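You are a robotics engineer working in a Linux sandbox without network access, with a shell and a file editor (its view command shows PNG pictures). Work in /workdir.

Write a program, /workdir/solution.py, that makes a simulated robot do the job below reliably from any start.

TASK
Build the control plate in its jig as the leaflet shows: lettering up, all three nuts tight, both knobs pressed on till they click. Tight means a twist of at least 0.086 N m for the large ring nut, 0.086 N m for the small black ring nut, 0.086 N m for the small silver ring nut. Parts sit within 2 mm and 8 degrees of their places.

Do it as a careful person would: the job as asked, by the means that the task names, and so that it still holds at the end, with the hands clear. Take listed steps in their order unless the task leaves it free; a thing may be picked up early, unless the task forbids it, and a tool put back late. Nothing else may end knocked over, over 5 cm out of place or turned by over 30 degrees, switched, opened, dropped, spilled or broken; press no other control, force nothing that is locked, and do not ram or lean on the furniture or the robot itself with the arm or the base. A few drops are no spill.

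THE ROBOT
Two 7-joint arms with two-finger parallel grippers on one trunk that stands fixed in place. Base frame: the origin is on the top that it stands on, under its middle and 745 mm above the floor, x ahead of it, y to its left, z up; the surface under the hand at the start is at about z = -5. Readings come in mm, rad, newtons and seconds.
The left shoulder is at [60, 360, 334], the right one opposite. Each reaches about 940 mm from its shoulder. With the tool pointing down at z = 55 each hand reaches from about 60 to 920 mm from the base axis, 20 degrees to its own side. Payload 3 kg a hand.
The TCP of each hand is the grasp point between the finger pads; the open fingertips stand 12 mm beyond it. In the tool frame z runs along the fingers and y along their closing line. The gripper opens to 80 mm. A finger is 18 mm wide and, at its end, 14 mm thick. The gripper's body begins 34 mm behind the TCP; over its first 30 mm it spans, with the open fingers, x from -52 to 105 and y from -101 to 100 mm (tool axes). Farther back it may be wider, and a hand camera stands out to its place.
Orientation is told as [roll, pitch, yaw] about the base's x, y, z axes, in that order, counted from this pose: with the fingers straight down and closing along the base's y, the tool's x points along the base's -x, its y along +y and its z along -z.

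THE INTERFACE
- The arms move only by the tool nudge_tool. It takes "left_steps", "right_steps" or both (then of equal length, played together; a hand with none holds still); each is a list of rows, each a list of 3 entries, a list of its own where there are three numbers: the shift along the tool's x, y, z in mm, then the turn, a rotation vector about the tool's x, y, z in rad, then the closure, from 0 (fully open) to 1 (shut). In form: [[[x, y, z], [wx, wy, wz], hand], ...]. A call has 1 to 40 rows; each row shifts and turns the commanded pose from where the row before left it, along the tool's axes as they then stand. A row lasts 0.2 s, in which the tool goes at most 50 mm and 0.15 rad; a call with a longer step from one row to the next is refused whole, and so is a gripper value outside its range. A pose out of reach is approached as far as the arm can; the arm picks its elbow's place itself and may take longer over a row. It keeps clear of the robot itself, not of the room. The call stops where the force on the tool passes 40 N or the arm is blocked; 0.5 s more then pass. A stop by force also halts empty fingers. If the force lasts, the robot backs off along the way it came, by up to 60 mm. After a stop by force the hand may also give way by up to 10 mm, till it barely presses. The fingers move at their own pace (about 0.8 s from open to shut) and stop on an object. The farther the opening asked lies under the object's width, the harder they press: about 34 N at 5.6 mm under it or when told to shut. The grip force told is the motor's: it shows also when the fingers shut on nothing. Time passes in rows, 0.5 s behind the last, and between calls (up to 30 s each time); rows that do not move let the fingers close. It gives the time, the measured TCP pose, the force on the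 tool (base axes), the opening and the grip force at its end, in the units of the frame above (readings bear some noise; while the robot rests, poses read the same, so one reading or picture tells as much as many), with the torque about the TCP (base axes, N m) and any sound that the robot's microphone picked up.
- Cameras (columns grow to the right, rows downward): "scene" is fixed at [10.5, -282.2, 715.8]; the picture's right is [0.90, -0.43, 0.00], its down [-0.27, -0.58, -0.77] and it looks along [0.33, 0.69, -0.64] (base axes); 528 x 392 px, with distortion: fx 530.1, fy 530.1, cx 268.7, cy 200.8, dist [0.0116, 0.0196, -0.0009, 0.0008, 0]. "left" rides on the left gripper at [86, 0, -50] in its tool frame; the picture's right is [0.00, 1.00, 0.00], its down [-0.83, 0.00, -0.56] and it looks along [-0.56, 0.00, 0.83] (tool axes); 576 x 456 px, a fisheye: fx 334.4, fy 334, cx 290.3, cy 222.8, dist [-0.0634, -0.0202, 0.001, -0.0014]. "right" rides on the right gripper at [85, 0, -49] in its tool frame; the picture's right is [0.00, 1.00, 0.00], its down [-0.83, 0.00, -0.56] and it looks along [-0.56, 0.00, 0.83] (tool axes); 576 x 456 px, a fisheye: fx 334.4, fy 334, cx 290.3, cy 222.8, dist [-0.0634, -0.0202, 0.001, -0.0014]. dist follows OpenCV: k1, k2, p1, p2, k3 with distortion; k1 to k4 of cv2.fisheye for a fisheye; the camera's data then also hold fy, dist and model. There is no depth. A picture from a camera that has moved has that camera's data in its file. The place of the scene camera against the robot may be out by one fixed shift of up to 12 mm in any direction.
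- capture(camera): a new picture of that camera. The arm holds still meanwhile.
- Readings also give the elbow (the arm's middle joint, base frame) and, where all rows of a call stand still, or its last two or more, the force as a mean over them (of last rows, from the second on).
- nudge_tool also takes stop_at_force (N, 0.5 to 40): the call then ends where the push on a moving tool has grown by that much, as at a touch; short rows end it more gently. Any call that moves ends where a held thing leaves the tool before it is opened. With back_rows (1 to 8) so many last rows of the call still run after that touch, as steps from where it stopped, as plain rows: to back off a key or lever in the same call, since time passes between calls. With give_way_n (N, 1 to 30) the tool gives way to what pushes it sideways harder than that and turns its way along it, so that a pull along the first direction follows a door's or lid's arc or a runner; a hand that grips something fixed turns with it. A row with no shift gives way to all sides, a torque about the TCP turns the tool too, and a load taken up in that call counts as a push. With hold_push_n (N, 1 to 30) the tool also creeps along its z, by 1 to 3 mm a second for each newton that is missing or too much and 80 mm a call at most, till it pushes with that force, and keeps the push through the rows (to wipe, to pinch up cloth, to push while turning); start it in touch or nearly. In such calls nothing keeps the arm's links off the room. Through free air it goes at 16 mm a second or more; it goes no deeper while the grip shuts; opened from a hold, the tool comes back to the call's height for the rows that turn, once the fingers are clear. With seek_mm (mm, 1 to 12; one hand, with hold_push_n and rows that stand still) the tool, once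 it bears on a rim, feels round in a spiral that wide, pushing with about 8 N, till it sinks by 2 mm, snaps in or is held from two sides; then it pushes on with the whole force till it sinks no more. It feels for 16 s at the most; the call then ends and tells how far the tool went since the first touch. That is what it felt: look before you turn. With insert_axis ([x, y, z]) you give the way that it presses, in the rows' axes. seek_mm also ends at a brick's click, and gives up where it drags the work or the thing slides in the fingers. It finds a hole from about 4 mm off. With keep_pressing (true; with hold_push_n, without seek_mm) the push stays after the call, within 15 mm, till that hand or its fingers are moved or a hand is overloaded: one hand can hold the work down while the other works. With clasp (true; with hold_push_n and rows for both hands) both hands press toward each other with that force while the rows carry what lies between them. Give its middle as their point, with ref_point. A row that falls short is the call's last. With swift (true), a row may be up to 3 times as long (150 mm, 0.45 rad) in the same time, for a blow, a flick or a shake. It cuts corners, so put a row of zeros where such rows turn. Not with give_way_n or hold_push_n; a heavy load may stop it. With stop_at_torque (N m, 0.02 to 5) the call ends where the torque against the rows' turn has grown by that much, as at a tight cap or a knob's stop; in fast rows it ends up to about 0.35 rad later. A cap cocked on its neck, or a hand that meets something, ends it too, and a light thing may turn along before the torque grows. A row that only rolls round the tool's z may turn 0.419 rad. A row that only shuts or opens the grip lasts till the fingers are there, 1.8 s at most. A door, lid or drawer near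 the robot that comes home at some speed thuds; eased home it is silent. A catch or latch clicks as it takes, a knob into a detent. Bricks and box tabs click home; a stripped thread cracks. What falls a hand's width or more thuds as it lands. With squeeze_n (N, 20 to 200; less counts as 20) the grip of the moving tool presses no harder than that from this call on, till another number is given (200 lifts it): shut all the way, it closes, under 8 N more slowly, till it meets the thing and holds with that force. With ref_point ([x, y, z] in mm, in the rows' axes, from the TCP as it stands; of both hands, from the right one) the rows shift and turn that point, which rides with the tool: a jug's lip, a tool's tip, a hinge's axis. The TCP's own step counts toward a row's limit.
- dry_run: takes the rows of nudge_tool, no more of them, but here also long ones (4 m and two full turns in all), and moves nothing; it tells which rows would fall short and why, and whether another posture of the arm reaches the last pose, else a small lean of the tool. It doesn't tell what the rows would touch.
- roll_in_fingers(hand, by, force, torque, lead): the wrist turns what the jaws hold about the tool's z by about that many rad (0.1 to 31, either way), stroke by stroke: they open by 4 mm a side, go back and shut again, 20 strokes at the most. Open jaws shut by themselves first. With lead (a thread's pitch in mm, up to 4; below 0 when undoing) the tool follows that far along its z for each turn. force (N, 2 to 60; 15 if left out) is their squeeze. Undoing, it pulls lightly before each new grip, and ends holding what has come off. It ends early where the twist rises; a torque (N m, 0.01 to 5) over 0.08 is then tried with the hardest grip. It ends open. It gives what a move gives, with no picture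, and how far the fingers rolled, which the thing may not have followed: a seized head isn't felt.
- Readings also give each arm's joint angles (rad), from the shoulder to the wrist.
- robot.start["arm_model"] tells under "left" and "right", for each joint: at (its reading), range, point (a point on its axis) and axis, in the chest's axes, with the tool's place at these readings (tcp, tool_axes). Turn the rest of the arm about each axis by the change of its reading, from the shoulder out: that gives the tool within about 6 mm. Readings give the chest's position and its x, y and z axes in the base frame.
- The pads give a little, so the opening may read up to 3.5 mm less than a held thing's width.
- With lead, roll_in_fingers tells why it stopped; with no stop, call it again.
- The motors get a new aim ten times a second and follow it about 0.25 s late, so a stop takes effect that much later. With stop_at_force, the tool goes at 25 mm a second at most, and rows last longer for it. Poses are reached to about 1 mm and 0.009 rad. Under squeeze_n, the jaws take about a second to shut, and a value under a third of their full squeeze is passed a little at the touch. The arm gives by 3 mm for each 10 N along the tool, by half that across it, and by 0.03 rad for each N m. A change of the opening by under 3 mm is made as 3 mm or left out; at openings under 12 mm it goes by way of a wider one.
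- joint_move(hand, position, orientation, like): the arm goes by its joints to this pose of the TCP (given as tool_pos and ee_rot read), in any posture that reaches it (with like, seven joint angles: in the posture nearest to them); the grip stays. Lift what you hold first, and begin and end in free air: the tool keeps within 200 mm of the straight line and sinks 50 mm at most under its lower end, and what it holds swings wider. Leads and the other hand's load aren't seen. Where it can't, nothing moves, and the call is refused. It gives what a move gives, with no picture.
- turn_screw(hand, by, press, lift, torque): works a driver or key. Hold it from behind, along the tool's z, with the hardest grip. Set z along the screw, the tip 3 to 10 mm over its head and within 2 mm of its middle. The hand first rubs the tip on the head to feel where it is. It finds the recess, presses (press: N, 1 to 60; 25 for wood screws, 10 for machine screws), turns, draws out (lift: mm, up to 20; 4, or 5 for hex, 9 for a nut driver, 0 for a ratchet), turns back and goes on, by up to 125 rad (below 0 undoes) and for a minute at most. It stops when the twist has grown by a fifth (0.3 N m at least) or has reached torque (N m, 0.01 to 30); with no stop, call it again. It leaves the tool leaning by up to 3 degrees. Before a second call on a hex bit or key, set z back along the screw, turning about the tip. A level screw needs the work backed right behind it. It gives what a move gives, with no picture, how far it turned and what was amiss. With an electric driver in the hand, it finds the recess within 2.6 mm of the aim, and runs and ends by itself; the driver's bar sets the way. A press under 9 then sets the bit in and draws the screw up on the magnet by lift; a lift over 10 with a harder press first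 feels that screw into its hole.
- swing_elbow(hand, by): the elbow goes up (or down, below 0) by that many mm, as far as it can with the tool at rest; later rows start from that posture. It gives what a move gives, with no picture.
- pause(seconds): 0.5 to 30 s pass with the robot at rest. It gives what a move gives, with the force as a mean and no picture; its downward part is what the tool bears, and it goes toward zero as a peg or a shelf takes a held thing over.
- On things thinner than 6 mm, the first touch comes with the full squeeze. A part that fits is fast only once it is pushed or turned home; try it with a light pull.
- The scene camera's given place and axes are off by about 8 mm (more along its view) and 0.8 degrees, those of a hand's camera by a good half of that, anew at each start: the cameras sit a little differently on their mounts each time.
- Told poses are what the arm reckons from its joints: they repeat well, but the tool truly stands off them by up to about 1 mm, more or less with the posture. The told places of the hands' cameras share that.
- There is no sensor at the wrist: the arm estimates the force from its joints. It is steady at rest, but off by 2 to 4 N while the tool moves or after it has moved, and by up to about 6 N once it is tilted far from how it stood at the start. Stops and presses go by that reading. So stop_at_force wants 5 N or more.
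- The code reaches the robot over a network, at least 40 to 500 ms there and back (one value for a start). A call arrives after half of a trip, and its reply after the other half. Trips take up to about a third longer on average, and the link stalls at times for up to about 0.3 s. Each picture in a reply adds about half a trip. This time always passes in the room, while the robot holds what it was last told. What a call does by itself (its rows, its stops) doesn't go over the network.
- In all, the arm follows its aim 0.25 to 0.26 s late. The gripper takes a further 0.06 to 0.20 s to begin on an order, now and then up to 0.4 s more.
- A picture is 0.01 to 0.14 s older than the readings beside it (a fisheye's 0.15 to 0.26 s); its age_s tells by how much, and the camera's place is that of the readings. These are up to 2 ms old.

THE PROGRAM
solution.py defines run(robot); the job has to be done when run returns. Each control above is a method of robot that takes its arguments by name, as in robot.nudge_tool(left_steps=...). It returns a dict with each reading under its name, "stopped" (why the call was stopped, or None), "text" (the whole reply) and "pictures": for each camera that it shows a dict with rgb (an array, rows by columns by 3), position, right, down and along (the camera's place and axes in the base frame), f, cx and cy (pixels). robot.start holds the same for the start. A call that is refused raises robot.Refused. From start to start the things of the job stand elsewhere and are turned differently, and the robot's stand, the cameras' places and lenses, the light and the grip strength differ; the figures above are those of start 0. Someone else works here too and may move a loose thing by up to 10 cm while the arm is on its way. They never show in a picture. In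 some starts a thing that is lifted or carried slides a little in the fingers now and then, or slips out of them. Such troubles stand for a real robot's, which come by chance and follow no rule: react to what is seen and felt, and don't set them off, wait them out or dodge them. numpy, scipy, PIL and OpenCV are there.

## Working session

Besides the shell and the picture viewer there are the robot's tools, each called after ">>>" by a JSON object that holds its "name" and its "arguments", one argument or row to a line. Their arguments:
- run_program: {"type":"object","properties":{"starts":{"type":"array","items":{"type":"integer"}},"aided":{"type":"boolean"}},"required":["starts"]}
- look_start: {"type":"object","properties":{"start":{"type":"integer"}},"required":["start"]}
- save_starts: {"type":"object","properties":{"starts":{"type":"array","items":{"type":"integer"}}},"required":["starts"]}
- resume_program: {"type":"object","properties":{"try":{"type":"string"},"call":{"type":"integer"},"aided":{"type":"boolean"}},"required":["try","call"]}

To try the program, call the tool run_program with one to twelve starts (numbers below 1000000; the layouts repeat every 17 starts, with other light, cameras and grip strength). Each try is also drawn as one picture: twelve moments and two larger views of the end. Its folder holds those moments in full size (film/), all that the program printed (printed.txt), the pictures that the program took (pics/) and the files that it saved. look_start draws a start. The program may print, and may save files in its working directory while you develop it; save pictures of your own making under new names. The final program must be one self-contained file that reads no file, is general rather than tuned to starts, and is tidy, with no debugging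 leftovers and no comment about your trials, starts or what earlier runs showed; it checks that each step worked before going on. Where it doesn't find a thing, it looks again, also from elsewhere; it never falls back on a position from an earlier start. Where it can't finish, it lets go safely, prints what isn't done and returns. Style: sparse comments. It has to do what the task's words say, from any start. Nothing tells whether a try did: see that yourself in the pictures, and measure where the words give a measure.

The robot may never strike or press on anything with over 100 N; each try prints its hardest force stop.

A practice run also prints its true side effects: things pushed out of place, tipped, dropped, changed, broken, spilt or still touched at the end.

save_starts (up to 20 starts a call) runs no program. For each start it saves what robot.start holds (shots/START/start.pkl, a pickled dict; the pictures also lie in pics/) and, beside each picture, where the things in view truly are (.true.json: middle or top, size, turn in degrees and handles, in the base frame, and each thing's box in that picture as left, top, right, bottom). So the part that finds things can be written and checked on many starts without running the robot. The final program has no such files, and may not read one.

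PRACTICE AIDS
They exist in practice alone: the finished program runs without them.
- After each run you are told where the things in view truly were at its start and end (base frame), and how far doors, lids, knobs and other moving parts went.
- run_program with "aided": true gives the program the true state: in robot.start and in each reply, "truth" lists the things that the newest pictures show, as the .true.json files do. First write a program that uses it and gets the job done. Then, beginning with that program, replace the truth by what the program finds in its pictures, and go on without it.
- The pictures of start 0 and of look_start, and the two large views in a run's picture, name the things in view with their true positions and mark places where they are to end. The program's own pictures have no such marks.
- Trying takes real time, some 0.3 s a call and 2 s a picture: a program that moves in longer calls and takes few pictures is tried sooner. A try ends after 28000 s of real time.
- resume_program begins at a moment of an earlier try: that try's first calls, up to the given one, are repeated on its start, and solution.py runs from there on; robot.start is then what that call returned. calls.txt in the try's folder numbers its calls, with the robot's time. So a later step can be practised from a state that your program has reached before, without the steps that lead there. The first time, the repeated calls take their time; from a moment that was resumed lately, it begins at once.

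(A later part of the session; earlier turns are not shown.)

View /workdir/tmp/a.png

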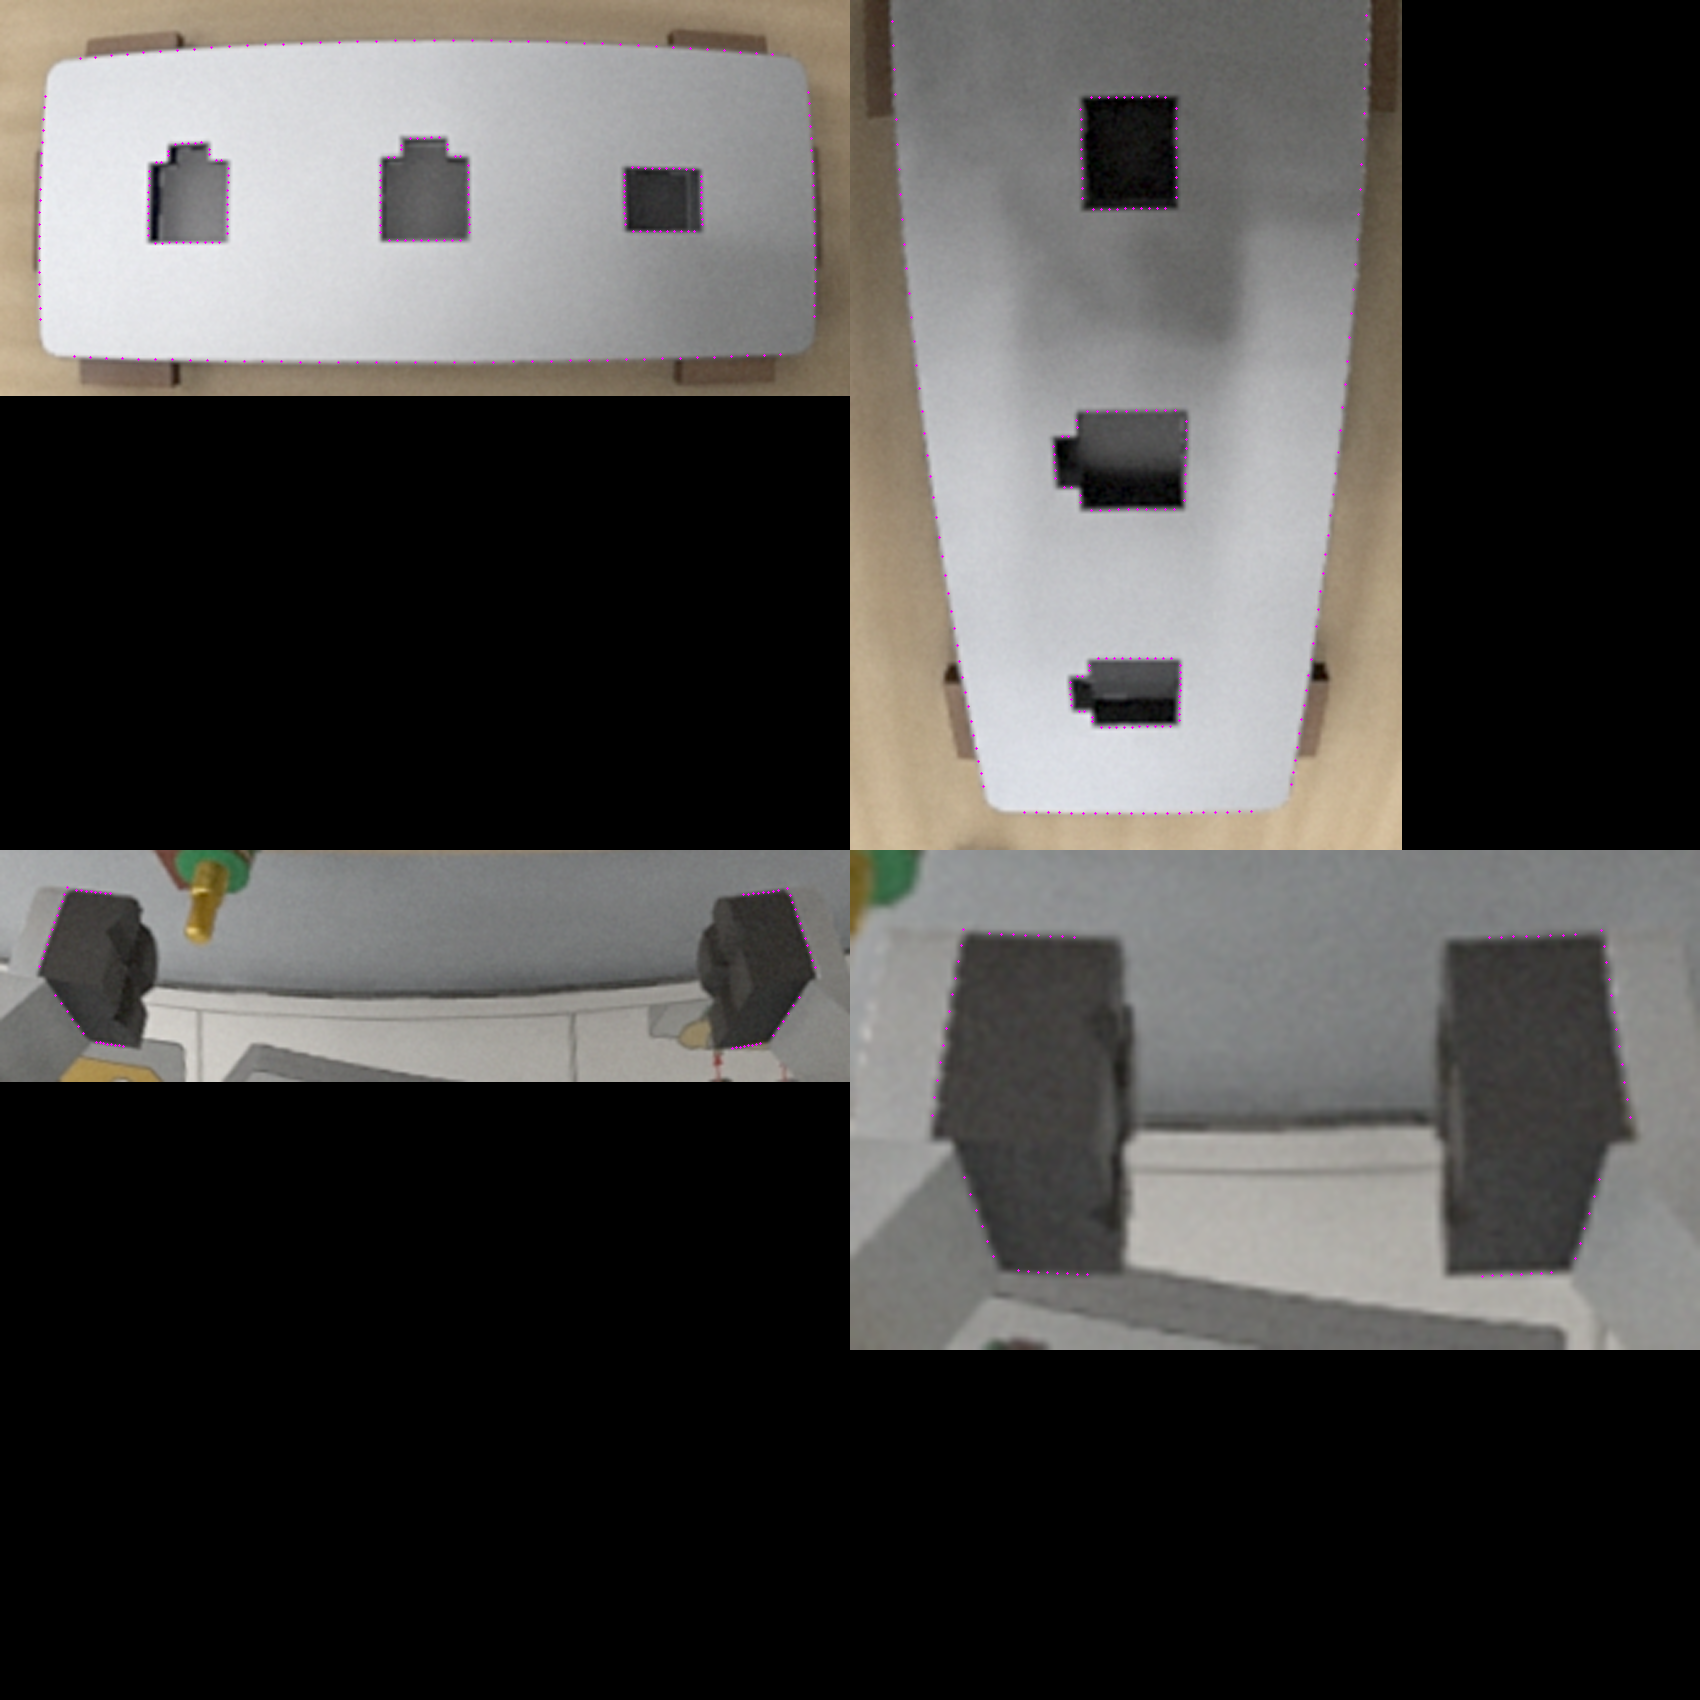

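```bash
cd /workdir && ls . src dev runs tmp && cat src/p1.py
```

```text
.:
dev
pics
runs
shots
solution.py
src
start0
tmp

dev:
ba.py
base.py
cam.py
dbg.py
e1.py
e2.py
e3.py
e4.py
e5.py
kin.py
kin2.py
mont.py
off.py
ref.py

runs:
002_start0
003_start0
004_start0
005_start0
006_start0
007_start1
007_start14
007_start4

src:
p1.py
p2.py
p3.py

tmp:
a.png
ba.pkl
left_a.png
left_b.png
right_a.png
right_b.png
scene_a.png
scene_b.png
"""Builds the control plate in its jig with the left arm and its hand camera. Units: mm, rad, N."""
import cv2
import numpy as np
from scipy import ndimage
from scipy.optimize import least_squares
from scipy.spatial.transform import Rotation

PI = np.pi
norm = np.linalg.norm


class Trouble(Exception):
    """A step did not work."""


# ---------------------------------------------------------------- geometry

def rot(vector):
    return Rotation.from_rotvec(vector).as_matrix()


def rotvec(R):
    return Rotation.from_matrix(R).as_rotvec()


def rz(a):
    c, s, o = np.cos(a), np.sin(a), np.zeros(np.shape(a))
    return np.stack([c, -s, o, s, c, o, o, o, o + 1], -1).reshape(o.shape + (3, 3))


def ry(a):
    c, s, o = np.cos(a), np.sin(a), np.zeros(np.shape(a))
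    return np.stack([c, o, s, o, o + 1, o, -s, o, c], -1).reshape(o.shape + (3, 3))


def wrap(a, period=2 * PI):
    return (a + period / 2) % period - period / 2


def unit(v):
    return v / (norm(v, axis=-1, keepdims=True) + 1e-12)


def grid(*axes):
    return np.stack(np.meshgrid(*axes, indexing="ij"), -1).reshape(-1, len(axes)).astype(float)


def downward(yaw, lean=0.0):
    """Tool axes with the fingers down; a lean above 0 raises the camera's side."""
    return rz(yaw) @ ry(lean) @ np.diag([-1.0, 1.0, -1.0])


class Pose:
    def __init__(self, p=(0, 0, 0), R=None):
        self.p = np.array(p, float)
        self.R = np.eye(3) if R is None else R

    def __call__(self, points):
        return np.asarray(points, float) @ self.R.T + self.p

    def __matmul__(self, other):
        return Pose(self(other.p), self.R @ other.R)

    @property
    def inv(self):
        return Pose(-self.p @ self.R, self.R.T)

    @property
    def yaw(self):
        return np.arctan2(self.R[1, 0], self.R[0, 0])

    @property
    def tilt(self):
        return np.arccos(np.clip(self.R[2, 2], -1, 1))

    def moved(self, shift, turn=(0, 0, 0)):
        return Pose(self.p + shift, rot(turn) @ self.R)

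    def raised(self, height):
        return self.moved([0, 0, height])


# ---------------------------------------------------------------- the arm's shape and postures

SHOULDER = np.array([60.0, 360.0, 334.0])
UPPER_ARM, FOREARM, WRIST = np.array([[82.5, 0, 316], [-82.5, 0, 384], [-88, 0, 207]])
LIMITS = np.array([[-2.862, -1.727, -2.862, 0.105, -2.862, -0.575, -3.647],
                   [2.862, 1.727, 2.862, 3.036, 2.862, 3.124, 2.076]])
# Balls that cover the links: link, centre in the link's frame, radius.
BALLS = np.array([
    [0, 0, 0, -290, 74], [0, -60, 0, -284, 90], [0, 0, 0, -220, 62],
    [1, 0, 65, 0, 64], [1, 0, 50, -50, 58], [1, 0, 15, -110, 57], [1, 0, 0, -170, 57],
    [2, 0, -65, 0, 64], [2, 0, 0, 0, 60], [2, 0, -50, 50, 58], [2, 0, -15, 110, 57], [2, 0, 0, 170, 57],
    [3, -82, 0, -90, 58], [3, 0, -55, 0, 56], [4, 0, 55, 0, 56], [4, -82, 0, 90, 58],
    [5, 0, 0, -220, 58], [5, 0, -50, -170, 48], [5, 0, -85, -110, 32], [5, 0, -90, -60, 36], [5, 0, -72, 0, 58],
    [6, 0, 0, 0, 54], [6, -88, 0, -35, 48], [6, -88, 0, 15, 48],
    [7, 0, 0, -130, 47], [7, 0, 58, -125, 32], [7, -34, 0, -56, 22], [7, 86, 0, -56, 20], [7, 55, 0, -75, 15],
    *[[7, 0, y, z, 31] for y in (-72, -36, 0, 36, 72) for z in (-60, -90)]], float)
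LINK, RADII = BALLS[:, 0].astype(int), BALLS[:, 4]


def link_frames(q):
    """Axes and origins of the base and the seven links, for each row of joint angles."""
    R = [np.tile(np.eye(3), (len(q), 1, 1))]
    for i in range(7):
        R.append(R[-1] @ (ry(q[:, i]) if i % 2 else rz(-q[:, i])))
    shoulder = np.tile(SHOULDER, (len(q), 1))
    elbow = shoulder + R[3] @ UPPER_ARM
    wrist = elbow + R[4] @ FOREARM
    tcp = wrist + R[6] @ WRIST
    return np.stack(R, 1), np.stack([shoulder] * 3 + [elbow] * 2 + [wrist] * 2 + [tcp], 1)


def tool_at(q):
    R, P = link_frames(q[None])
    return Pose(P[0, 7], R[0, 7])


def postures(pose, samples=120):
    """All joint angles that reach a tool pose, sampled along the last joint."""
    q7 = np.linspace(*LIMITS[:, 6], samples)
    R6 = pose.R @ rz(q7)
    v = SHOULDER - pose.p + R6 @ WRIST
    a, b = norm(UPPER_ARM), norm(FOREARM)
    found = []
    with np.errstate(invalid="ignore"):
        q4 = np.arccos(((v ** 2).sum(1) - a * a - b * b) / (2 * a * b)) + np.arccos(UPPER_ARM @ FOREARM / a / b)
        v4 = -ry(-q4) @ UPPER_ARM - FOREARM
        v6 = np.einsum("nij,ni->nj", R6, v)
        for side in (1, -1):
            q6 = wrap(side * np.arccos(v4[:, 2] / np.hypot(v6[:, 0], v6[:, 2])) - np.arctan2(v6[:, 0], v6[:, 2]))
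            v5 = np.einsum("nij,nj->ni", ry(q6), v6)
            q5 = wrap(np.arctan2(v5[:, 1], v5[:, 0]) - np.arctan2(v4[:, 1], v4[:, 0]))
            R3 = R6 @ (ry(q4) @ rz(-q5) @ ry(q6)).transpose(0, 2, 1)
            for s in (1, -1):
                found.append(np.stack([-np.arctan2(s * R3[:, 1, 2], s * R3[:, 0, 2]), s * np.arccos(R3[:, 2, 2]),
                                       -np.arctan2(s * R3[:, 2, 1], -s * R3[:, 2, 0]), q4, q5, q6, q7], 1))
    q = np.vstack(found)
    return q[((q > LIMITS[0]) & (q < LIMITS[1])).all(1)]


def ball_centres(q):
    R, P = link_frames(q)
    return P[:, LINK] + np.einsum("nkij,kj->nki", R[:, LINK], BALLS[:, 1:4])


def self_clearance(q):
    c, near, far = ball_centres(q), LINK <= 2, LINK >= 5
    return (norm(c[:, near, None] - c[:, None, far], axis=-1) - RADII[near, None] - RADII[far]).min((1, 2))


def dexterity(q):
    R, P = link_frames(q)
    axes = np.stack([R[:, i + 1, :, 1 if i % 2 else 2] for i in range(7)], 1)
    levers = P[:, 7:] - P[:, [0, 0, 0, 3, 5, 5, 7]]
    return np.linalg.svd(np.concatenate([np.cross(axes, levers) / 300, axes], 2), compute_uv=False)[:, -1]


def hand_points(opening):
    """Points on the fingers, the gripper's body and its fittings, in the tool frame."""
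    profile = [(0, 12), (7, 12), (14, 12), (0, 3), (15, 3), (0, -6), (16, -6), (8, -16), (22, -16), (27, -26)]
    fingers = [(x, s * (opening / 2 + y), z) for x in (-9, 0, 9) for s in (-1, 1) for y, z in profile]
    span = np.linspace(-100, 100, 17)
    return np.vstack([fingers, grid([-19, 0, 19], span, [-35]), grid([-30, 30], span[::2], [-85]),
                      grid([-52, -36], [-16, 0, 16], [-38, -72]), grid([72, 88, 105], [-13, 13], [-38, -64])])


class Room:
    """Boxes that the arm keeps clear of."""

    def __init__(self):
        self.boxes = {}
        self.add("mast", Pose([0, 0, 0], ry(-0.18)), [-30, -35, 0], [30, 35, 1000])
        self.add("mast foot", Pose(), [-70, -60, -20], [70, 60, 110])

    def add(self, name, pose, low, high):
        low, high = np.array(low, float), np.array(high, float)
        self.boxes[name] = (pose((low + high) / 2), pose.R, (high - low) / 2)

    def distance(self, points, skip=()):
        least = np.full(points.shape[:-1], 1e3)
        for name, (centre, R, half) in self.boxes.items():
            if name not in skip:
                d = np.abs((points - centre) @ R) - half
                least = np.minimum(least, norm(np.maximum(d, 0), axis=-1) + np.minimum(d.max(-1), 0))
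        return least

    def arm_clearance(self, q):
        links = (LINK >= 3) & (RADII > 31)
        return (self.distance(ball_centres(q)[:, links]) - RADII[links]).min(1)

    def strain(self, q):
        """How awkward each posture is: near joint limits, itself, the room or a singularity."""
        def lack(value, enough):
            return np.maximum(0, 1 - value / enough) ** 2
        slack = np.minimum(q - LIMITS[0], LIMITS[1] - q)
        elbow = link_frames(q)[1][:, 3] - SHOULDER
        own, free = self_clearance(q), self.arm_clearance(q)
        return (2 * lack(slack, np.array([.5, .4, .5, .25, .5, .4, .6])).sum(1) + 4 * lack(slack, 0.06).sum(1)
                + 4 * lack(own, 70) + 6 * lack(free, 45) + 3 * lack(dexterity(q), 0.3)
                + (elbow[:, 1] / 300) ** 2 + ((326 - elbow[:, 2]) / 300) ** 2 + 50 * (own < 14) + 100 * (free < 8))
```

```bash
cd /workdir && cat src/p2.py src/p3.py
```

```text
# ---------------------------------------------------------------- moving

def rows_between(start, goal, closure, step, turn=0.13):
    w = rotvec(start.R.T @ goal.R)
    n = max(1, int(np.ceil(max(norm(goal.p - start.p) / step, norm(w) / turn))))
    return [[((goal.p - start.p) / n @ start.R @ rot(w * i / n)).tolist(), (w / n).tolist(), closure]
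            for i in range(n)]


def told_pose(reply, hand):
    return Pose(reply[hand + "_tool_pos"], Rotation.from_euler("xyz", reply[hand + "_ee_rot"]).as_matrix() @ downward(0))


class Arm:
    def __init__(self, robot, room):
        self.robot, self.room = robot, room
        self.closure = 1 - robot.start["left_opening"] / 80
        self.load = np.zeros((0, 3))
        self.note(robot.start)

    def note(self, reply, goal=None):
        """Takes over the readings. Rows add to the commanded pose, so that is tracked as the aim."""
        self.pose = told_pose(reply, "left")
        self.q = np.array(reply["left_joint angles"])
        self.opening = reply["left_opening"]
        self.force = np.array(reply["left_ft_force"])
        self.aim = self.pose
        if goal is not None and not reply["stopped"] and norm(goal.p - self.pose.p) < 2:
            self.aim = goal.moved(0.4 * (self.pose.p - goal.p), 0.4 * rotvec(self.pose.R @ goal.R.T))
        return reply

    def nudge(self, rows, goal=None, **options):
        return self.note(self.robot.nudge_tool(left_steps=rows, **options), goal)

    def still(self, count=1):
        return [[[0, 0, 0], [0, 0, 0], self.closure]] * count

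    def jaws(self, opening, squeeze=200):
        self.closure = float(1 - opening / 80)
        self.nudge(self.still(2), self.aim, squeeze_n=squeeze)

    def line(self, goal, step=20, **options):
        rows = rows_between(self.aim, goal, self.closure, max(step, norm(goal.p - self.aim.p) / 39))
        if norm(goal.p - self.aim.p) > 12 and "fall short" in self.robot.dry_run(left_steps=rows)["text"]:
            raise Trouble("a straight move is out of reach")
        return self.nudge(rows, goal, **options)

    def ranked(self, poses, stay=0.06):
        """Postures for the first pose from which the later ones follow smoothly, and their costs."""
        later = cost = None
        for pose in reversed(poses):
            q = postures(pose)
            if not len(q):
                return q, np.array([np.inf])
            onward = 0 if later is None else (cost + self.gap(q[:, None], later)).min(1)
            later, cost = q, self.room.strain(q) / len(poses) + onward
        cost = cost + stay * ((later - self.q) ** 2).sum(1)
        order = np.argsort(cost)
        return later[order], cost[order]

    @staticmethod
    def gap(a, b):
        return ((a - b) ** 2 * [1, 4, 1, 4, 4, 4, 4]).sum(-1)

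    def margins(self, q):
        R, P = link_frames(q)
        points = np.vstack([hand_points(self.opening), self.load])
        hand = self.room.distance(points @ R[:, 7].transpose(0, 2, 1) + P[:, 7:]).min(1)
        return np.stack([self_clearance(q), self.room.arm_clearance(q), hand], 1)

    def route(self, goal, rng, detour):
        """Joint waypoints to a posture, each leg straight and clear; None if there are none."""
        need = np.minimum([30, 20, 16], self.margins(np.array([self.q, goal])).min(0) - [4, 2, 1])

        def clear(a, b):
            q = np.linspace(a, b, 3 + int(np.abs(a - b).max() / 0.04))
            return (self.margins(q[2::5]) >= need).all() and (self.margins(q) >= need).all()

        if not detour and clear(self.q, goal):
            return [goal]
        vias = self.q + rng.uniform(0, 1, (240, 1)) * (goal - self.q)
        vias += rng.normal(size=vias.shape) * rng.uniform(0.05, 0.6, (240, 1)) * [1, .6, 1, .6, 1, .6, 1]
        for end in (self.q, goal):
            for height in (30, 70):
                q = postures(tool_at(end).raised(height))
                vias = np.vstack([vias, q[np.argsort(self.gap(q, end))[:1]]])
        vias = np.clip(vias, LIMITS[0] + 0.03, LIMITS[1] - 0.03)
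        vias = vias[(self.margins(vias) >= need + 3).all(1)]
        vias = vias[np.argsort(norm(vias - self.q, axis=1) + norm(vias - goal, axis=1))][:70]
        first, last = [], []
        for via in vias:
            out, home = clear(self.q, via), clear(via, goal)
            if out and home:
                return [via, goal]
            first += [via] * bool(out)
            last += [via] * bool(home)
        return next(([a, b, goal] for a in first[:8] for b in last[:8] if clear(a, b)), None)

    def travel(self, *poses):
        """Goes round all obstacles to the first pose, in a posture that suits the later ones too."""
        rng, tried = np.random.default_rng(0), []
        options, costs = self.ranked(poses)
        for q in options[costs < 100] if len(options) else []:
            if any(np.abs(q - other).max() < 0.3 for other in tried) or len(tried) > 5:
                continue
            tried.append(q)
            for detour in (False, True):
                route = self.route(q, rng, detour)
                if route is None:
                    break
                if all(self.joint_move(via) for via in route):
                    return
        raise Trouble("the arm finds no way to %s" % poses[0].p.round())

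    def joint_move(self, q):
        goal = tool_at(q)
        try:
            reply = self.robot.joint_move(hand="left", position=goal.p.tolist(), like=q.tolist(),
                                          orientation=Rotation.from_matrix(goal.R @ downward(0)).as_euler("xyz").tolist())
        except self.robot.Refused:
            return False
        if self.note(reply, goal)["stopped"]:
            raise Trouble("the arm met something on its way")
        return True


# ---------------------------------------------------------------- shapes

# For each colour, a direction in RGB in which it stands out from its surroundings.
CONTRAST = {"blue": (-.7, -.3, 1), "green": (-1, 1.1, -.2), "brass": (.4, .4, -1.3), "brown": (.8, -1.3, .2),
            "black": (-.4, -.4, -.4), "hole": (-.4, -.4, -.4), "silver": (-.4, 0, .8), "cream": (-.8, 1, 0),
            "mirror": (0, 0, 0), None: (0, 0, 0)}


class Solid:
    """A convex outline drawn up along z, tapering if asked."""

    def __init__(self, outline, z0, z1, colour, ends=None, taper=1.0):
        outline = np.array(outline, float)
        n = len(outline)
        low, high = np.c_[outline, np.full(n, z0)], np.c_[outline * taper, np.full(n, z1)]
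        self.corners = np.vstack([low, high])
        self.normals = np.vstack([unit(np.cross(np.roll(low, -1, 0) - low, high - low)), [0, 0, -1], [0, 0, 1]])
        self.offsets = np.r_[(self.normals[:n] * low).sum(1), -z0, z1]
        self.colours = [list(CONTRAST).index(c) for c in [colour] * n + [ends or colour] * 2]
        self.edges = [(high[i], high[(i + 1) % n]) for i in range(n)]
        if z1 - z0 > 0.1:
            self.edges += [(low[i], low[(i + 1) % n]) for i in range(n)] + list(zip(low, high))


def box(x0, x1, y0, y1, *rest, **more):
    return Solid([(x0, y0), (x1, y0), (x1, y1), (x0, y1)], *rest, **more)


def rod(radius, *rest, x=0.0, **more):
    a = np.arange(24) * PI / 12
    return Solid(np.c_[x + radius * np.cos(a), radius * np.sin(a)], *rest, **more)


class Shape:
    def __init__(self, solids, spacing=1.0):
        self.solids = solids
        self.corners = np.vstack([s.corners for s in solids])
        self.low, self.high = self.corners.min(0), self.corners.max(0)
        self.middle = np.array([0, 0, (self.low[2] + self.high[2]) / 2])
        self.radius = norm(self.corners - self.middle, axis=1).max()
        samples = [(a + (b - a) * (k + .5) / n, unit(b - a), i) for i, s in enumerate(solids) for a, b in s.edges
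                   for n in [max(1, round(norm(b - a) / spacing))] for k in range(n)]
        self.points, self.tangents, self.owner = map(np.array, zip(*samples))

    def cast(self, eye, rays):
        """Depth, solid and colour that each ray meets first."""
        depth, solid = np.full(len(rays), np.inf), np.full(len(rays), -1)
        colour = solid.copy()
        for i, s in enumerate(self.solids):
            slope = rays @ s.normals.T
            t = (s.offsets - s.normals @ eye) / np.where(slope == 0, 1e-12, slope)
            entries = np.where(slope < 0, t, -np.inf)
            enter = entries.max(1)
            hit = (enter < np.where(slope < 0, np.inf, t).min(1)) & (enter < depth) & (enter > 0)
            depth[hit], solid[hit], colour[hit] = enter[hit], i, np.take(s.colours, entries[hit].argmax(1))
        return depth, solid, colour

    def outline(self, eye):
        """Visible points where two colours meet, with tangents, sideways directions and the contrast across."""
        to = self.points - eye
        across = unit(np.cross(to, self.tangents))
        (d0, s0, c0), (d1, s1, c1) = (self.cast(eye, unit(to + e * across)) for e in (-0.02, 0.02))
        keep = (c0 != c1) & ((s0 == self.owner) | (s1 == self.owner)) & (np.minimum(d0, d1) > norm(to, axis=1) - 2)
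        contrast = np.array(list(CONTRAST.values()))
        return self.points[keep], self.tangents[keep], across[keep], (contrast[c1] - contrast[c0])[keep]


# ---------------------------------------------------------------- seeing

class View:
    """A fisheye picture from the hand camera; mount is the camera's true pose on the tool."""

    def __init__(self, picture, tool, mount, opening):
        self.rgb = np.asarray(picture["rgb"], np.float32)
        self.focal = np.array([picture["f"], picture["fy"]])
        self.centre = np.array([picture["cx"], picture["cy"]])
        self.bend = np.r_[np.array(picture["dist"])[3::-1], 1]
        self.tool, self.mount, self.opening = tool, mount, opening

    @property
    def camera(self):
        return self.tool @ self.mount

    def pixels(self, v):
        r = np.hypot(v[..., 0], v[..., 1]) + 1e-9
        angle = np.minimum(np.arctan2(r, v[..., 2]), 1.3)
        return v[..., :2] * (angle * np.polyval(self.bend, angle ** 2) / r)[..., None] * self.focal + self.centre

    def project(self, points):
        return self.pixels(self.camera.inv(points))

    def sample(self, uv, image=None):
        uv = uv.astype(np.float32)
        return cv2.remap(self.rgb if image is None else image, uv[..., 0], uv[..., 1], cv2.INTER_LINEAR,
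                         borderMode=cv2.BORDER_REPLICATE)

    def inside(self, uv, border=4):
        size = np.array(self.rgb.shape[1::-1])
        return ((uv > border) & (uv < size - border)).all(-1) & (norm((uv - self.centre) / self.focal, axis=-1) < 0.92)

    def match(self, seen, outline, reach):
        """Looks across each outline point for the edge. seen maps the outline into the camera's frame."""
        points, tangents, across, contrast = outline
        uv = self.pixels(seen(points))
        along = unit(self.pixels(seen(points + 0.1 * tangents)) - uv)
        normal = along[:, ::-1] * [1, -1]
        normal *= np.sign(((self.pixels(seen(points + 0.1 * across)) - uv) * normal).sum(1))[:, None]
        steps = np.arange(-reach - 2, reach + 2.01, 0.5)
        line = uv[:, None] + steps[:, None] * normal[:, None]
        profile = sum(self.sample(line + k * along[:, None]) for k in (-1.5, -.5, .5, 1.5)) / 4
        slope = ndimage.gaussian_filter1d(profile, 1.6, axis=1, order=1, mode="nearest") * 2
        strength = norm(slope, axis=2)
        rating = strength * np.where((slope * contrast[:, None]).sum(2) >= 0, 1, 0.3) * np.exp(-(steps / reach) ** 2)
        peaks = (strength >= np.roll(strength, 1, 1)) & (strength > np.roll(strength, -1, 1)) & (abs(steps) <= reach)
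        k, rows = np.clip((rating * peaks).argmax(1), 1, len(steps) - 2), np.arange(len(uv))
        a, b, c = (strength[rows, k + i] for i in (-1, 0, 1))
        offset = steps[k] + 0.25 * np.clip((c - a) / np.maximum(2 * b - a - c, 1e-6), -1, 1)
        clarity = np.clip(b / (1.5 + 0.1 * profile[rows, k].mean(1)), 0, 1) * peaks[rows, k] * self.inside(uv)
        return uv + offset[:, None] * normal, normal, clarity, offset


def solve(links, x, priors, reaches=(6, 4, 2.5, 2)):
    """Fits parameters so that outlines fall on edges. links(x) lists (view, outline function, pose in the camera).

    Returns them with the share of each outline that lies on clear edges.
    """
    for reach in reaches:
        found = []
        for view, outline, seen in links(x):
            edge = outline(view, seen)
            found.append((edge[0], *view.match(seen, edge, reach)) if len(edge[0]) else None)

        def misses(x):
            return [((view.pixels(seen(f[0])) - f[1]) * f[2]).sum(1) if f else np.zeros(0)
                    for (view, _, seen), f in zip(links(x), found)]

        def residuals(x):
            return np.concatenate(misses(x) + [priors(x)])

        clarity = np.concatenate([f[3] if f else [] for f in found])
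        for width in (reach, reach / 2, reach / 4):
            r = residuals(x)
            weight = np.r_[clarity / np.sqrt(1 + (r[:len(clarity)] / width) ** 2), np.ones(len(r) - len(clarity))]
            J = np.array([residuals(x + d) - r for d in 1e-5 * np.eye(len(x))]).T * 1e5
            x = x - np.linalg.lstsq(J * weight[:, None], r * weight, rcond=None)[0]
    return x, [float(np.mean(f[3] * np.exp(-(m / 1.2) ** 2))) if f else 0.0 for m, f in zip(misses(x), found)]
```

```bash
cd /workdir && cat dev/dbg.py dev/off.py dev/ba.py dev/mont.py dev/e5.py
```

```text
import pickle, time
np.set_printoptions(precision=3,suppress=True,linewidth=200)
class Spy:
    def __init__(s,robot):
        s.r=robot; s.start=robot.start; s.Refused=robot.Refused; s.n=0; s.f=open('log.txt','w'); s.last=robot.start; s.meta={0:s.slim(robot.start)}; s.T={}
        s.tr(robot.start); s.t0=time.time()
    def slim(s,r): return {k:v for k,v in r.items() if k.startswith('left_') or k in('truth','time_s')}
    def tr(s,r):
        for t in r.get('truth') or []: s.T[t['name']]=t
    def log(s,*a): print(*a,file=s.f,flush=True)
    def __getattr__(s,name):
        def call(**k):
            d={a:(np.round(b,3).tolist() if a not in('hand','camera') and not isinstance(b,bool) else b) for a,b in k.items() if not a.endswith('steps') and a!='hand'}
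            for a in k:
                if a.endswith('steps'): d[a[0]]=(len(k[a]),np.sum([r[0] for r in k[a]],0).round(1).tolist(),np.sum([r[1] for r in k[a]],0).round(3).tolist(),round(k[a][-1][2],2))
            try: r=getattr(s.r,name)(**k)
            except s.r.Refused as e:
                s.log('   REFUSED',name,d,e,'from',s.last['left_joint angles']); raise
            s.n+=1; s.tr(r)
            if name=='dry_run':
                if 'short' in r['text']: s.log(s.n,'dry',d,r['text'])
            elif name=='capture':
                s.meta[s.n]=dict(s.slim(s.last),truth=r.get('truth')); s.log(s.n,'capture',d)
                pickle.dump(dict(s.meta[s.n],pictures=r['pictures']),open('c%03d.pkl'%s.n,'wb'))
            else:
                s.last=r
                extra=[l for l in r['text'].split('\n') if not l.startswith(('left_','right_','chest','time_s','left joints allow','right joints allow'))]
                s.log(s.n,name,d,'->t',r['time_s'],'p',r['left_tool_pos'],r['left_ee_rot'],'F',r['left_ft_force'],'T',r['left_ft_torque'][2],'w',r['left_opening'],r['left_finger_force'],'q',np.round(r['left_joint angles'],2).tolist(),*extra)
            return r
        return call
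def true_room(robot,room):
    T=robot.T; j=T['alloy jig']
    B=Pose([j['centre'][0],j['centre'][1],j['foot_top_z'][0]],rz(np.radians(j['yaw'])))
    room.add('table',B,[-900,-900,-100],[900,900,-14]); room.add('board',B,[-280,-100,-14],[280,100,0])
    room.add('jig',B,[-98,-43,0],[98,43,19]); room.add('wall',B,[-600,-900,-100],[-322,900,1500])
    room.add('nb',B,[305,-100,-14],[900,100,40]); room.add('nl',B@Pose([370,150,-14],rot([-.47,0,0])),[0,0,0],[450,100,300])
    l=T['control plate leaflet']; Lf=Pose([*l['centre'][:2],l['foot_top_z'][0]],rz(np.radians(l['yaw'])))
    room.add('leaflet',Lf@Pose([0,-97,0],rot([-.47,0,0])),[-210,0,0],[210,100,300])
    for n,t in T.items():
        if any(k in n for k in ['pot','toggle','ring nut','dome','brass']):
            h=np.array(t['size'])/2
            if t['tilt']>45: h=np.array([24,24,10])
            room.add(n,Pose(t['centre'],rz(np.radians(t['yaw']))),-h,h)
    return B
def park(robot):
    a=told_pose(robot.start,'right'); b=Pose([a.p[0],a.p[1],420],a.R); c=Pose([480,-380,420],a.R)
    robot.nudge_tool(right_steps=rows_between(a,b,0,40)+rows_between(b,c,0,40))
import pickle,glob,sys,re,os,time
sys.path.insert(0,'/workdir/dev')
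from mont import mont
for f in sorted(glob.glob('/workdir/src/p*.py')): exec(compile(open(f).read(),f,'exec'))
np.set_printoptions(precision=3,suppress=True,linewidth=200)
def ld(run,n): return pickle.load(open(f'/workdir/runs/{run}/c{n:03d}.pkl','rb'))
def caps(run): return sorted(int(f[-7:-4]) for f in glob.glob(f'/workdir/runs/{run}/c???.pkl'))
def campose(p): return Pose(p['position'],Rotation.from_matrix(np.array([p['right'],p['down'],p['along']]).T).as_matrix())
def told_mount(run):
    M=[told_pose(d,'left').inv@campose(d['pictures']['left']) for d in (ld(run,n) for n in caps(run)[:20]) if 'left' in d['pictures']]
    return Pose(np.mean([m.p for m in M],0),Rotation.from_matrix([m.R for m in M]).mean().as_matrix()),M
def draw(view,items,crop=None,k=3,gamma=.7):
    """items: list of point arrays in camera frame"""
    uvs=[view.pixels(p) for p in items]
    if crop is None:
        a=np.vstack(uvs); lo=np.maximum(a.min(0)-15,0).astype(int); hi=np.minimum(a.max(0)+15,[576,456]).astype(int)
    else: lo,hi=np.array(crop[:2]),np.array(crop[2:])
    im=view.rgb[lo[1]:hi[1],lo[0]:hi[0],::-1]; im=(255*np.clip(im/255.,0,1)**gamma).astype('uint8')
    if k>20: k=k/max(im.shape[:2])
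    im=cv2.resize(im,None,fx=k,fy=k,interpolation=cv2.INTER_CUBIC)
    for uv,c in zip(uvs,[(255,0,255),(255,255,0),(0,0,255),(0,255,0)]*5):
        for u in (uv-lo+.5)*k-.5: cv2.circle(im,(int(round(u[0])),int(round(u[1]))),1,c,-1)
    return im
from off import *
runs={'007_start1':[5,8,17,20,22,24,26],'007_start4':[5,7,12,14,17,19,21,23,25],'007_start14':[5,7,10,19,22,24,26,28]}
def seg(a,b,across,con,sp=1.0,trim=1.0):
    a,b=np.array(a,float),np.array(b,float); n=sp; t=unit(b-a)
    return [(a+t*trim+(b-a-2*t*trim)*(k+.5)/n,t,across,con) for k in range(n)]
def jig(s):
    sx,sy,px,py0,py1,nx,ny,pitch,X,Y=s; E=[]; W=(.4,.4,.4); S=(.4,0,-.8)
    def poly(P,c,n):
        P=np.c_[P,np.zeros(len(P))]
        for a,b,m in zip(P,np.roll(P,-1,0),n): E.extend(seg(a,b,np.cross(unit(b-a),[0,0,1]),c,m,1 if c==W else 7))
    poly(np.array([(-sx,-sy),(sx,-sy),(sx,sy),(-sx,sy)])-[pitch,0],W,[10]*4)
    for x in (0,pitch): poly(np.array([(-px,py0),(-nx,py0),(-nx,ny),(nx,ny),(nx,py0),(px,py0),(px,py1),(-px,py1)])+[x,0],W,[2,2,5,2,2,10,10,10])
    poly([(-X,-Y),(X,-Y),(X,Y),(-X,Y)],S,[40,20,40,20])
    return [np.array(v,float) for v in zip(*E)]
def pads(s,w):
    xf,zt,ya,yb,z0,yc,xr=s; E=[]; W=(.4,.4,.4)
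    for g in (-1,1):
        f=lambda x,y,z:(x,g*(w/2+y),z)
        E+=seg(f(xf,1,zt),f(xf,9,zt),(0,0,1),W,8)+seg(f(xf,ya,12),f(xf,yb,-5),(0,g,0),W,12)+seg(f(7,yc,z0),f(-8,yc,z0),(0,g,0),W,6)+seg(f(xr,1,z0),f(xr,8,z0),(-1,0,0),W,8)
    return [np.array(v,float) for v in zip(*E)]
sj=np.array([8.7,6.8,9.15,-8.5,8.5,4.5,-12.8,52,90,35]); sp=np.array([8.7,12,9.5,9.5,-5.7,8.3,-8.7])
V=[];X0=[];B=[];M0=[]
for r,ns in runs.items():
    M,Ms=told_mount(r); print(r,M.p,np.std([m.p for m in Ms],0),np.std([rotvec(m.R@M.R.T) for m in Ms],0))
    T={t['name']:t for t in ld(r,3)['truth']}['alloy jig']
    J=Pose([*T['centre'][:2],T['foot_top_z'][1]],rz(np.radians(T['yaw'])))
    vs=[]
    for n in ns:
        d=ld(r,n); p=d['pictures']['left']; vs.append(View(p,campose(p)@M.inv,M,d['left_opening']))
    def links(x):
        m=M.moved(x[:3],x[3:6]); j=J.moved(x[6:9],[0,0,x[9]])
        return [(v,lambda v,s:jig(sj),(v.tool@m).inv@j) for v in vs[:-3]]
    x,sc=solve(links,np.zeros(10),lambda x:x[:6]/[5,5,5,.008,.008,.008],(20,15,10,6,4,3,2))
    print(x,np.round(sc,2)); V.append(vs);X0.append(x);B.append(J);M0.append(M)
nv=sum(len(v)-3 for v in V)
def links(x):
    out=[];k=47
    for i,vs in enumerate(V):
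        y=x[10*i:10*i+10]; m=M0[i].moved(y[:3],y[3:6]); j=B[i].moved(y[6:9],[0,0,y[9]])
        for v in vs[:-3]:
            out.append((v,'j',(v.tool.moved(x[k:k+3],x[k+3:k+6])@m).inv@j));k+=6
        for v in vs: out.append((v,'p',m.inv))
    return out
x=np.r_[np.concatenate(X0),sj,sp,np.zeros(6*nv)]; x0=x.copy()
sig=np.r_[np.tile([5,5,5,.008,.008,.008,50,50,50,1],3),[1]*7,.001,1,1,[1.]*7,np.tile([.3]*3+[.001]*3,nv)]
def outl(x):
    J=jig(x[30:40]); return [J if k=='j' else pads(x[40:47],v.opening) for v,k,s in links(x)]
for reach in (6,4,3,2):
    F=[v.match(s,o,reach) for (v,k,s),o in zip(links(x),outl(x))]
    def res(x): return [((v.pixels(s(o[0]))-f[0])*f[1]).sum(1)*f[2] for (v,k,s),o,f in zip(links(x),outl(x),F)]
    for it in range(2):
        fn=lambda x:np.r_[np.concatenate(res(x)),(x-x0)/sig]
        r=fn(x); w=1/np.sqrt(1+(r/(reach/4))**2); w[-len(x):]=1
        Jm=np.array([fn(x+d)-r for d in 1e-5*np.eye(len(x))]).T*1e5
        x=x-np.linalg.lstsq(Jm*w[:,None],r*w,rcond=None)[0]
print(x[:30].reshape(3,10)); print(x[30:40],x[40:47]); print(x[47:].reshape(-1,6)*[1,1,1,1e3,1e3,1e3])
print([(k,round(float(np.median(np.abs(r))*1.48),2)) for (v,k,s),r in zip(links(x),res(x))])
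pickle.dump({r:(x[10*i:10*i+10]) for i,r in enumerate(runs)},open('/workdir/tmp/ba.pkl','wb'))
L=links(x);O=outl(x)
mont([draw(L[i][0],[L[i][2](O[i][0])],k=850) for i in (0,2,7,10)],2)
import sys,pickle,numpy as np,cv2
def load(f):
    if f.endswith('.png'): return cv2.imread(f)
    d=pickle.load(open(f,'rb')); return list(d['pictures'].values())[0]['rgb'][:,:,::-1].copy()
def mont(ims,cols,out='/workdir/tmp/a.png'):
    h=max(i.shape[0] for i in ims); w=max(i.shape[1] for i in ims)
    ims=[cv2.copyMakeBorder(i,0,h-i.shape[0],0,w-i.shape[1],0) for i in ims]
    while len(ims)%cols: ims.append(ims[0]*0)
    cv2.imwrite(out,np.vstack([np.hstack(ims[i:i+cols]) for i in range(0,len(ims),cols)]))
if __name__=='__main__':
    d=sys.argv[1]; cols=int(sys.argv[2])
    mont([load(f'{d}/{n}'+('' if '.' in n else '.pkl')) for n in sys.argv[3:]],cols)
def run(robot):
    robot=Spy(robot); room=Room(); arm=Arm(robot,room); park(robot)
    room.add('all',Pose(),[-900,-900,-100],[900,900,100])
    arm.travel(Pose([400,330,340],downward(0,0.6))); robot.capture(camera='left')
    del room.boxes['all']
    B=true_room(robot,room); y0=B.yaw+PI/2
    def view(tgt,yaw,lean,dist,off=0.15):
        R=downward(y0+np.radians(yaw),lean); d=R@np.array([-np.sin(.594-off),0,np.cos(.594-off)])
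        P=Pose(np.array(tgt)-d*dist-R@[86,0,-50],R)
        c=room.distance(P(hand_points(arm.opening))).min(); q,cost=arm.ranked([P])
        print(np.round(tgt),yaw,lean,dist,P.p.round(),'clear',c.round(),'cost',cost[0].round(1),end=' ')
        if c<6: print('skip'); return
        t=time.time()
        try: arm.travel(P)
        except Trouble as e: print(e); return
        robot.capture(camera='left'); print(robot.n,round(time.time()-t,1))
    J=B([0,0,19])
    view(J,0,.6,170,0.1); view(J,0,.6,140,0.3); view(J,90,.3,150); view(J,180,.3,150); view(J,180,0,130); view(J,180,-.3,130); view(J,-90,0,140); view(J,0,0,130)
    for w in (60,40,20,0,80):
        arm.jaws(w); robot.capture(camera='left')
    T=robot.T
    for n in ['green tone pot','blue volume pot']:
        t=T[n]
        for a in (0,90,180,270):
            view(t['centre'],t['yaw']-np.degrees(y0)+a,-.3,62,0.1)
        view(t['centre'],t['yaw']-np.degrees(y0)+180,0,70,0.5)
    view(T['toggle switch']['centre'],90,-.2,70,0.0)
    view(T['large ring nut']['centre'],180,-.3,62,0.1)
    view(T['small black ring nut']['centre'],90,-.3,62,0.1)
    view(T['cream dome knob']['centre'],180,-.3,62,0.1)
```

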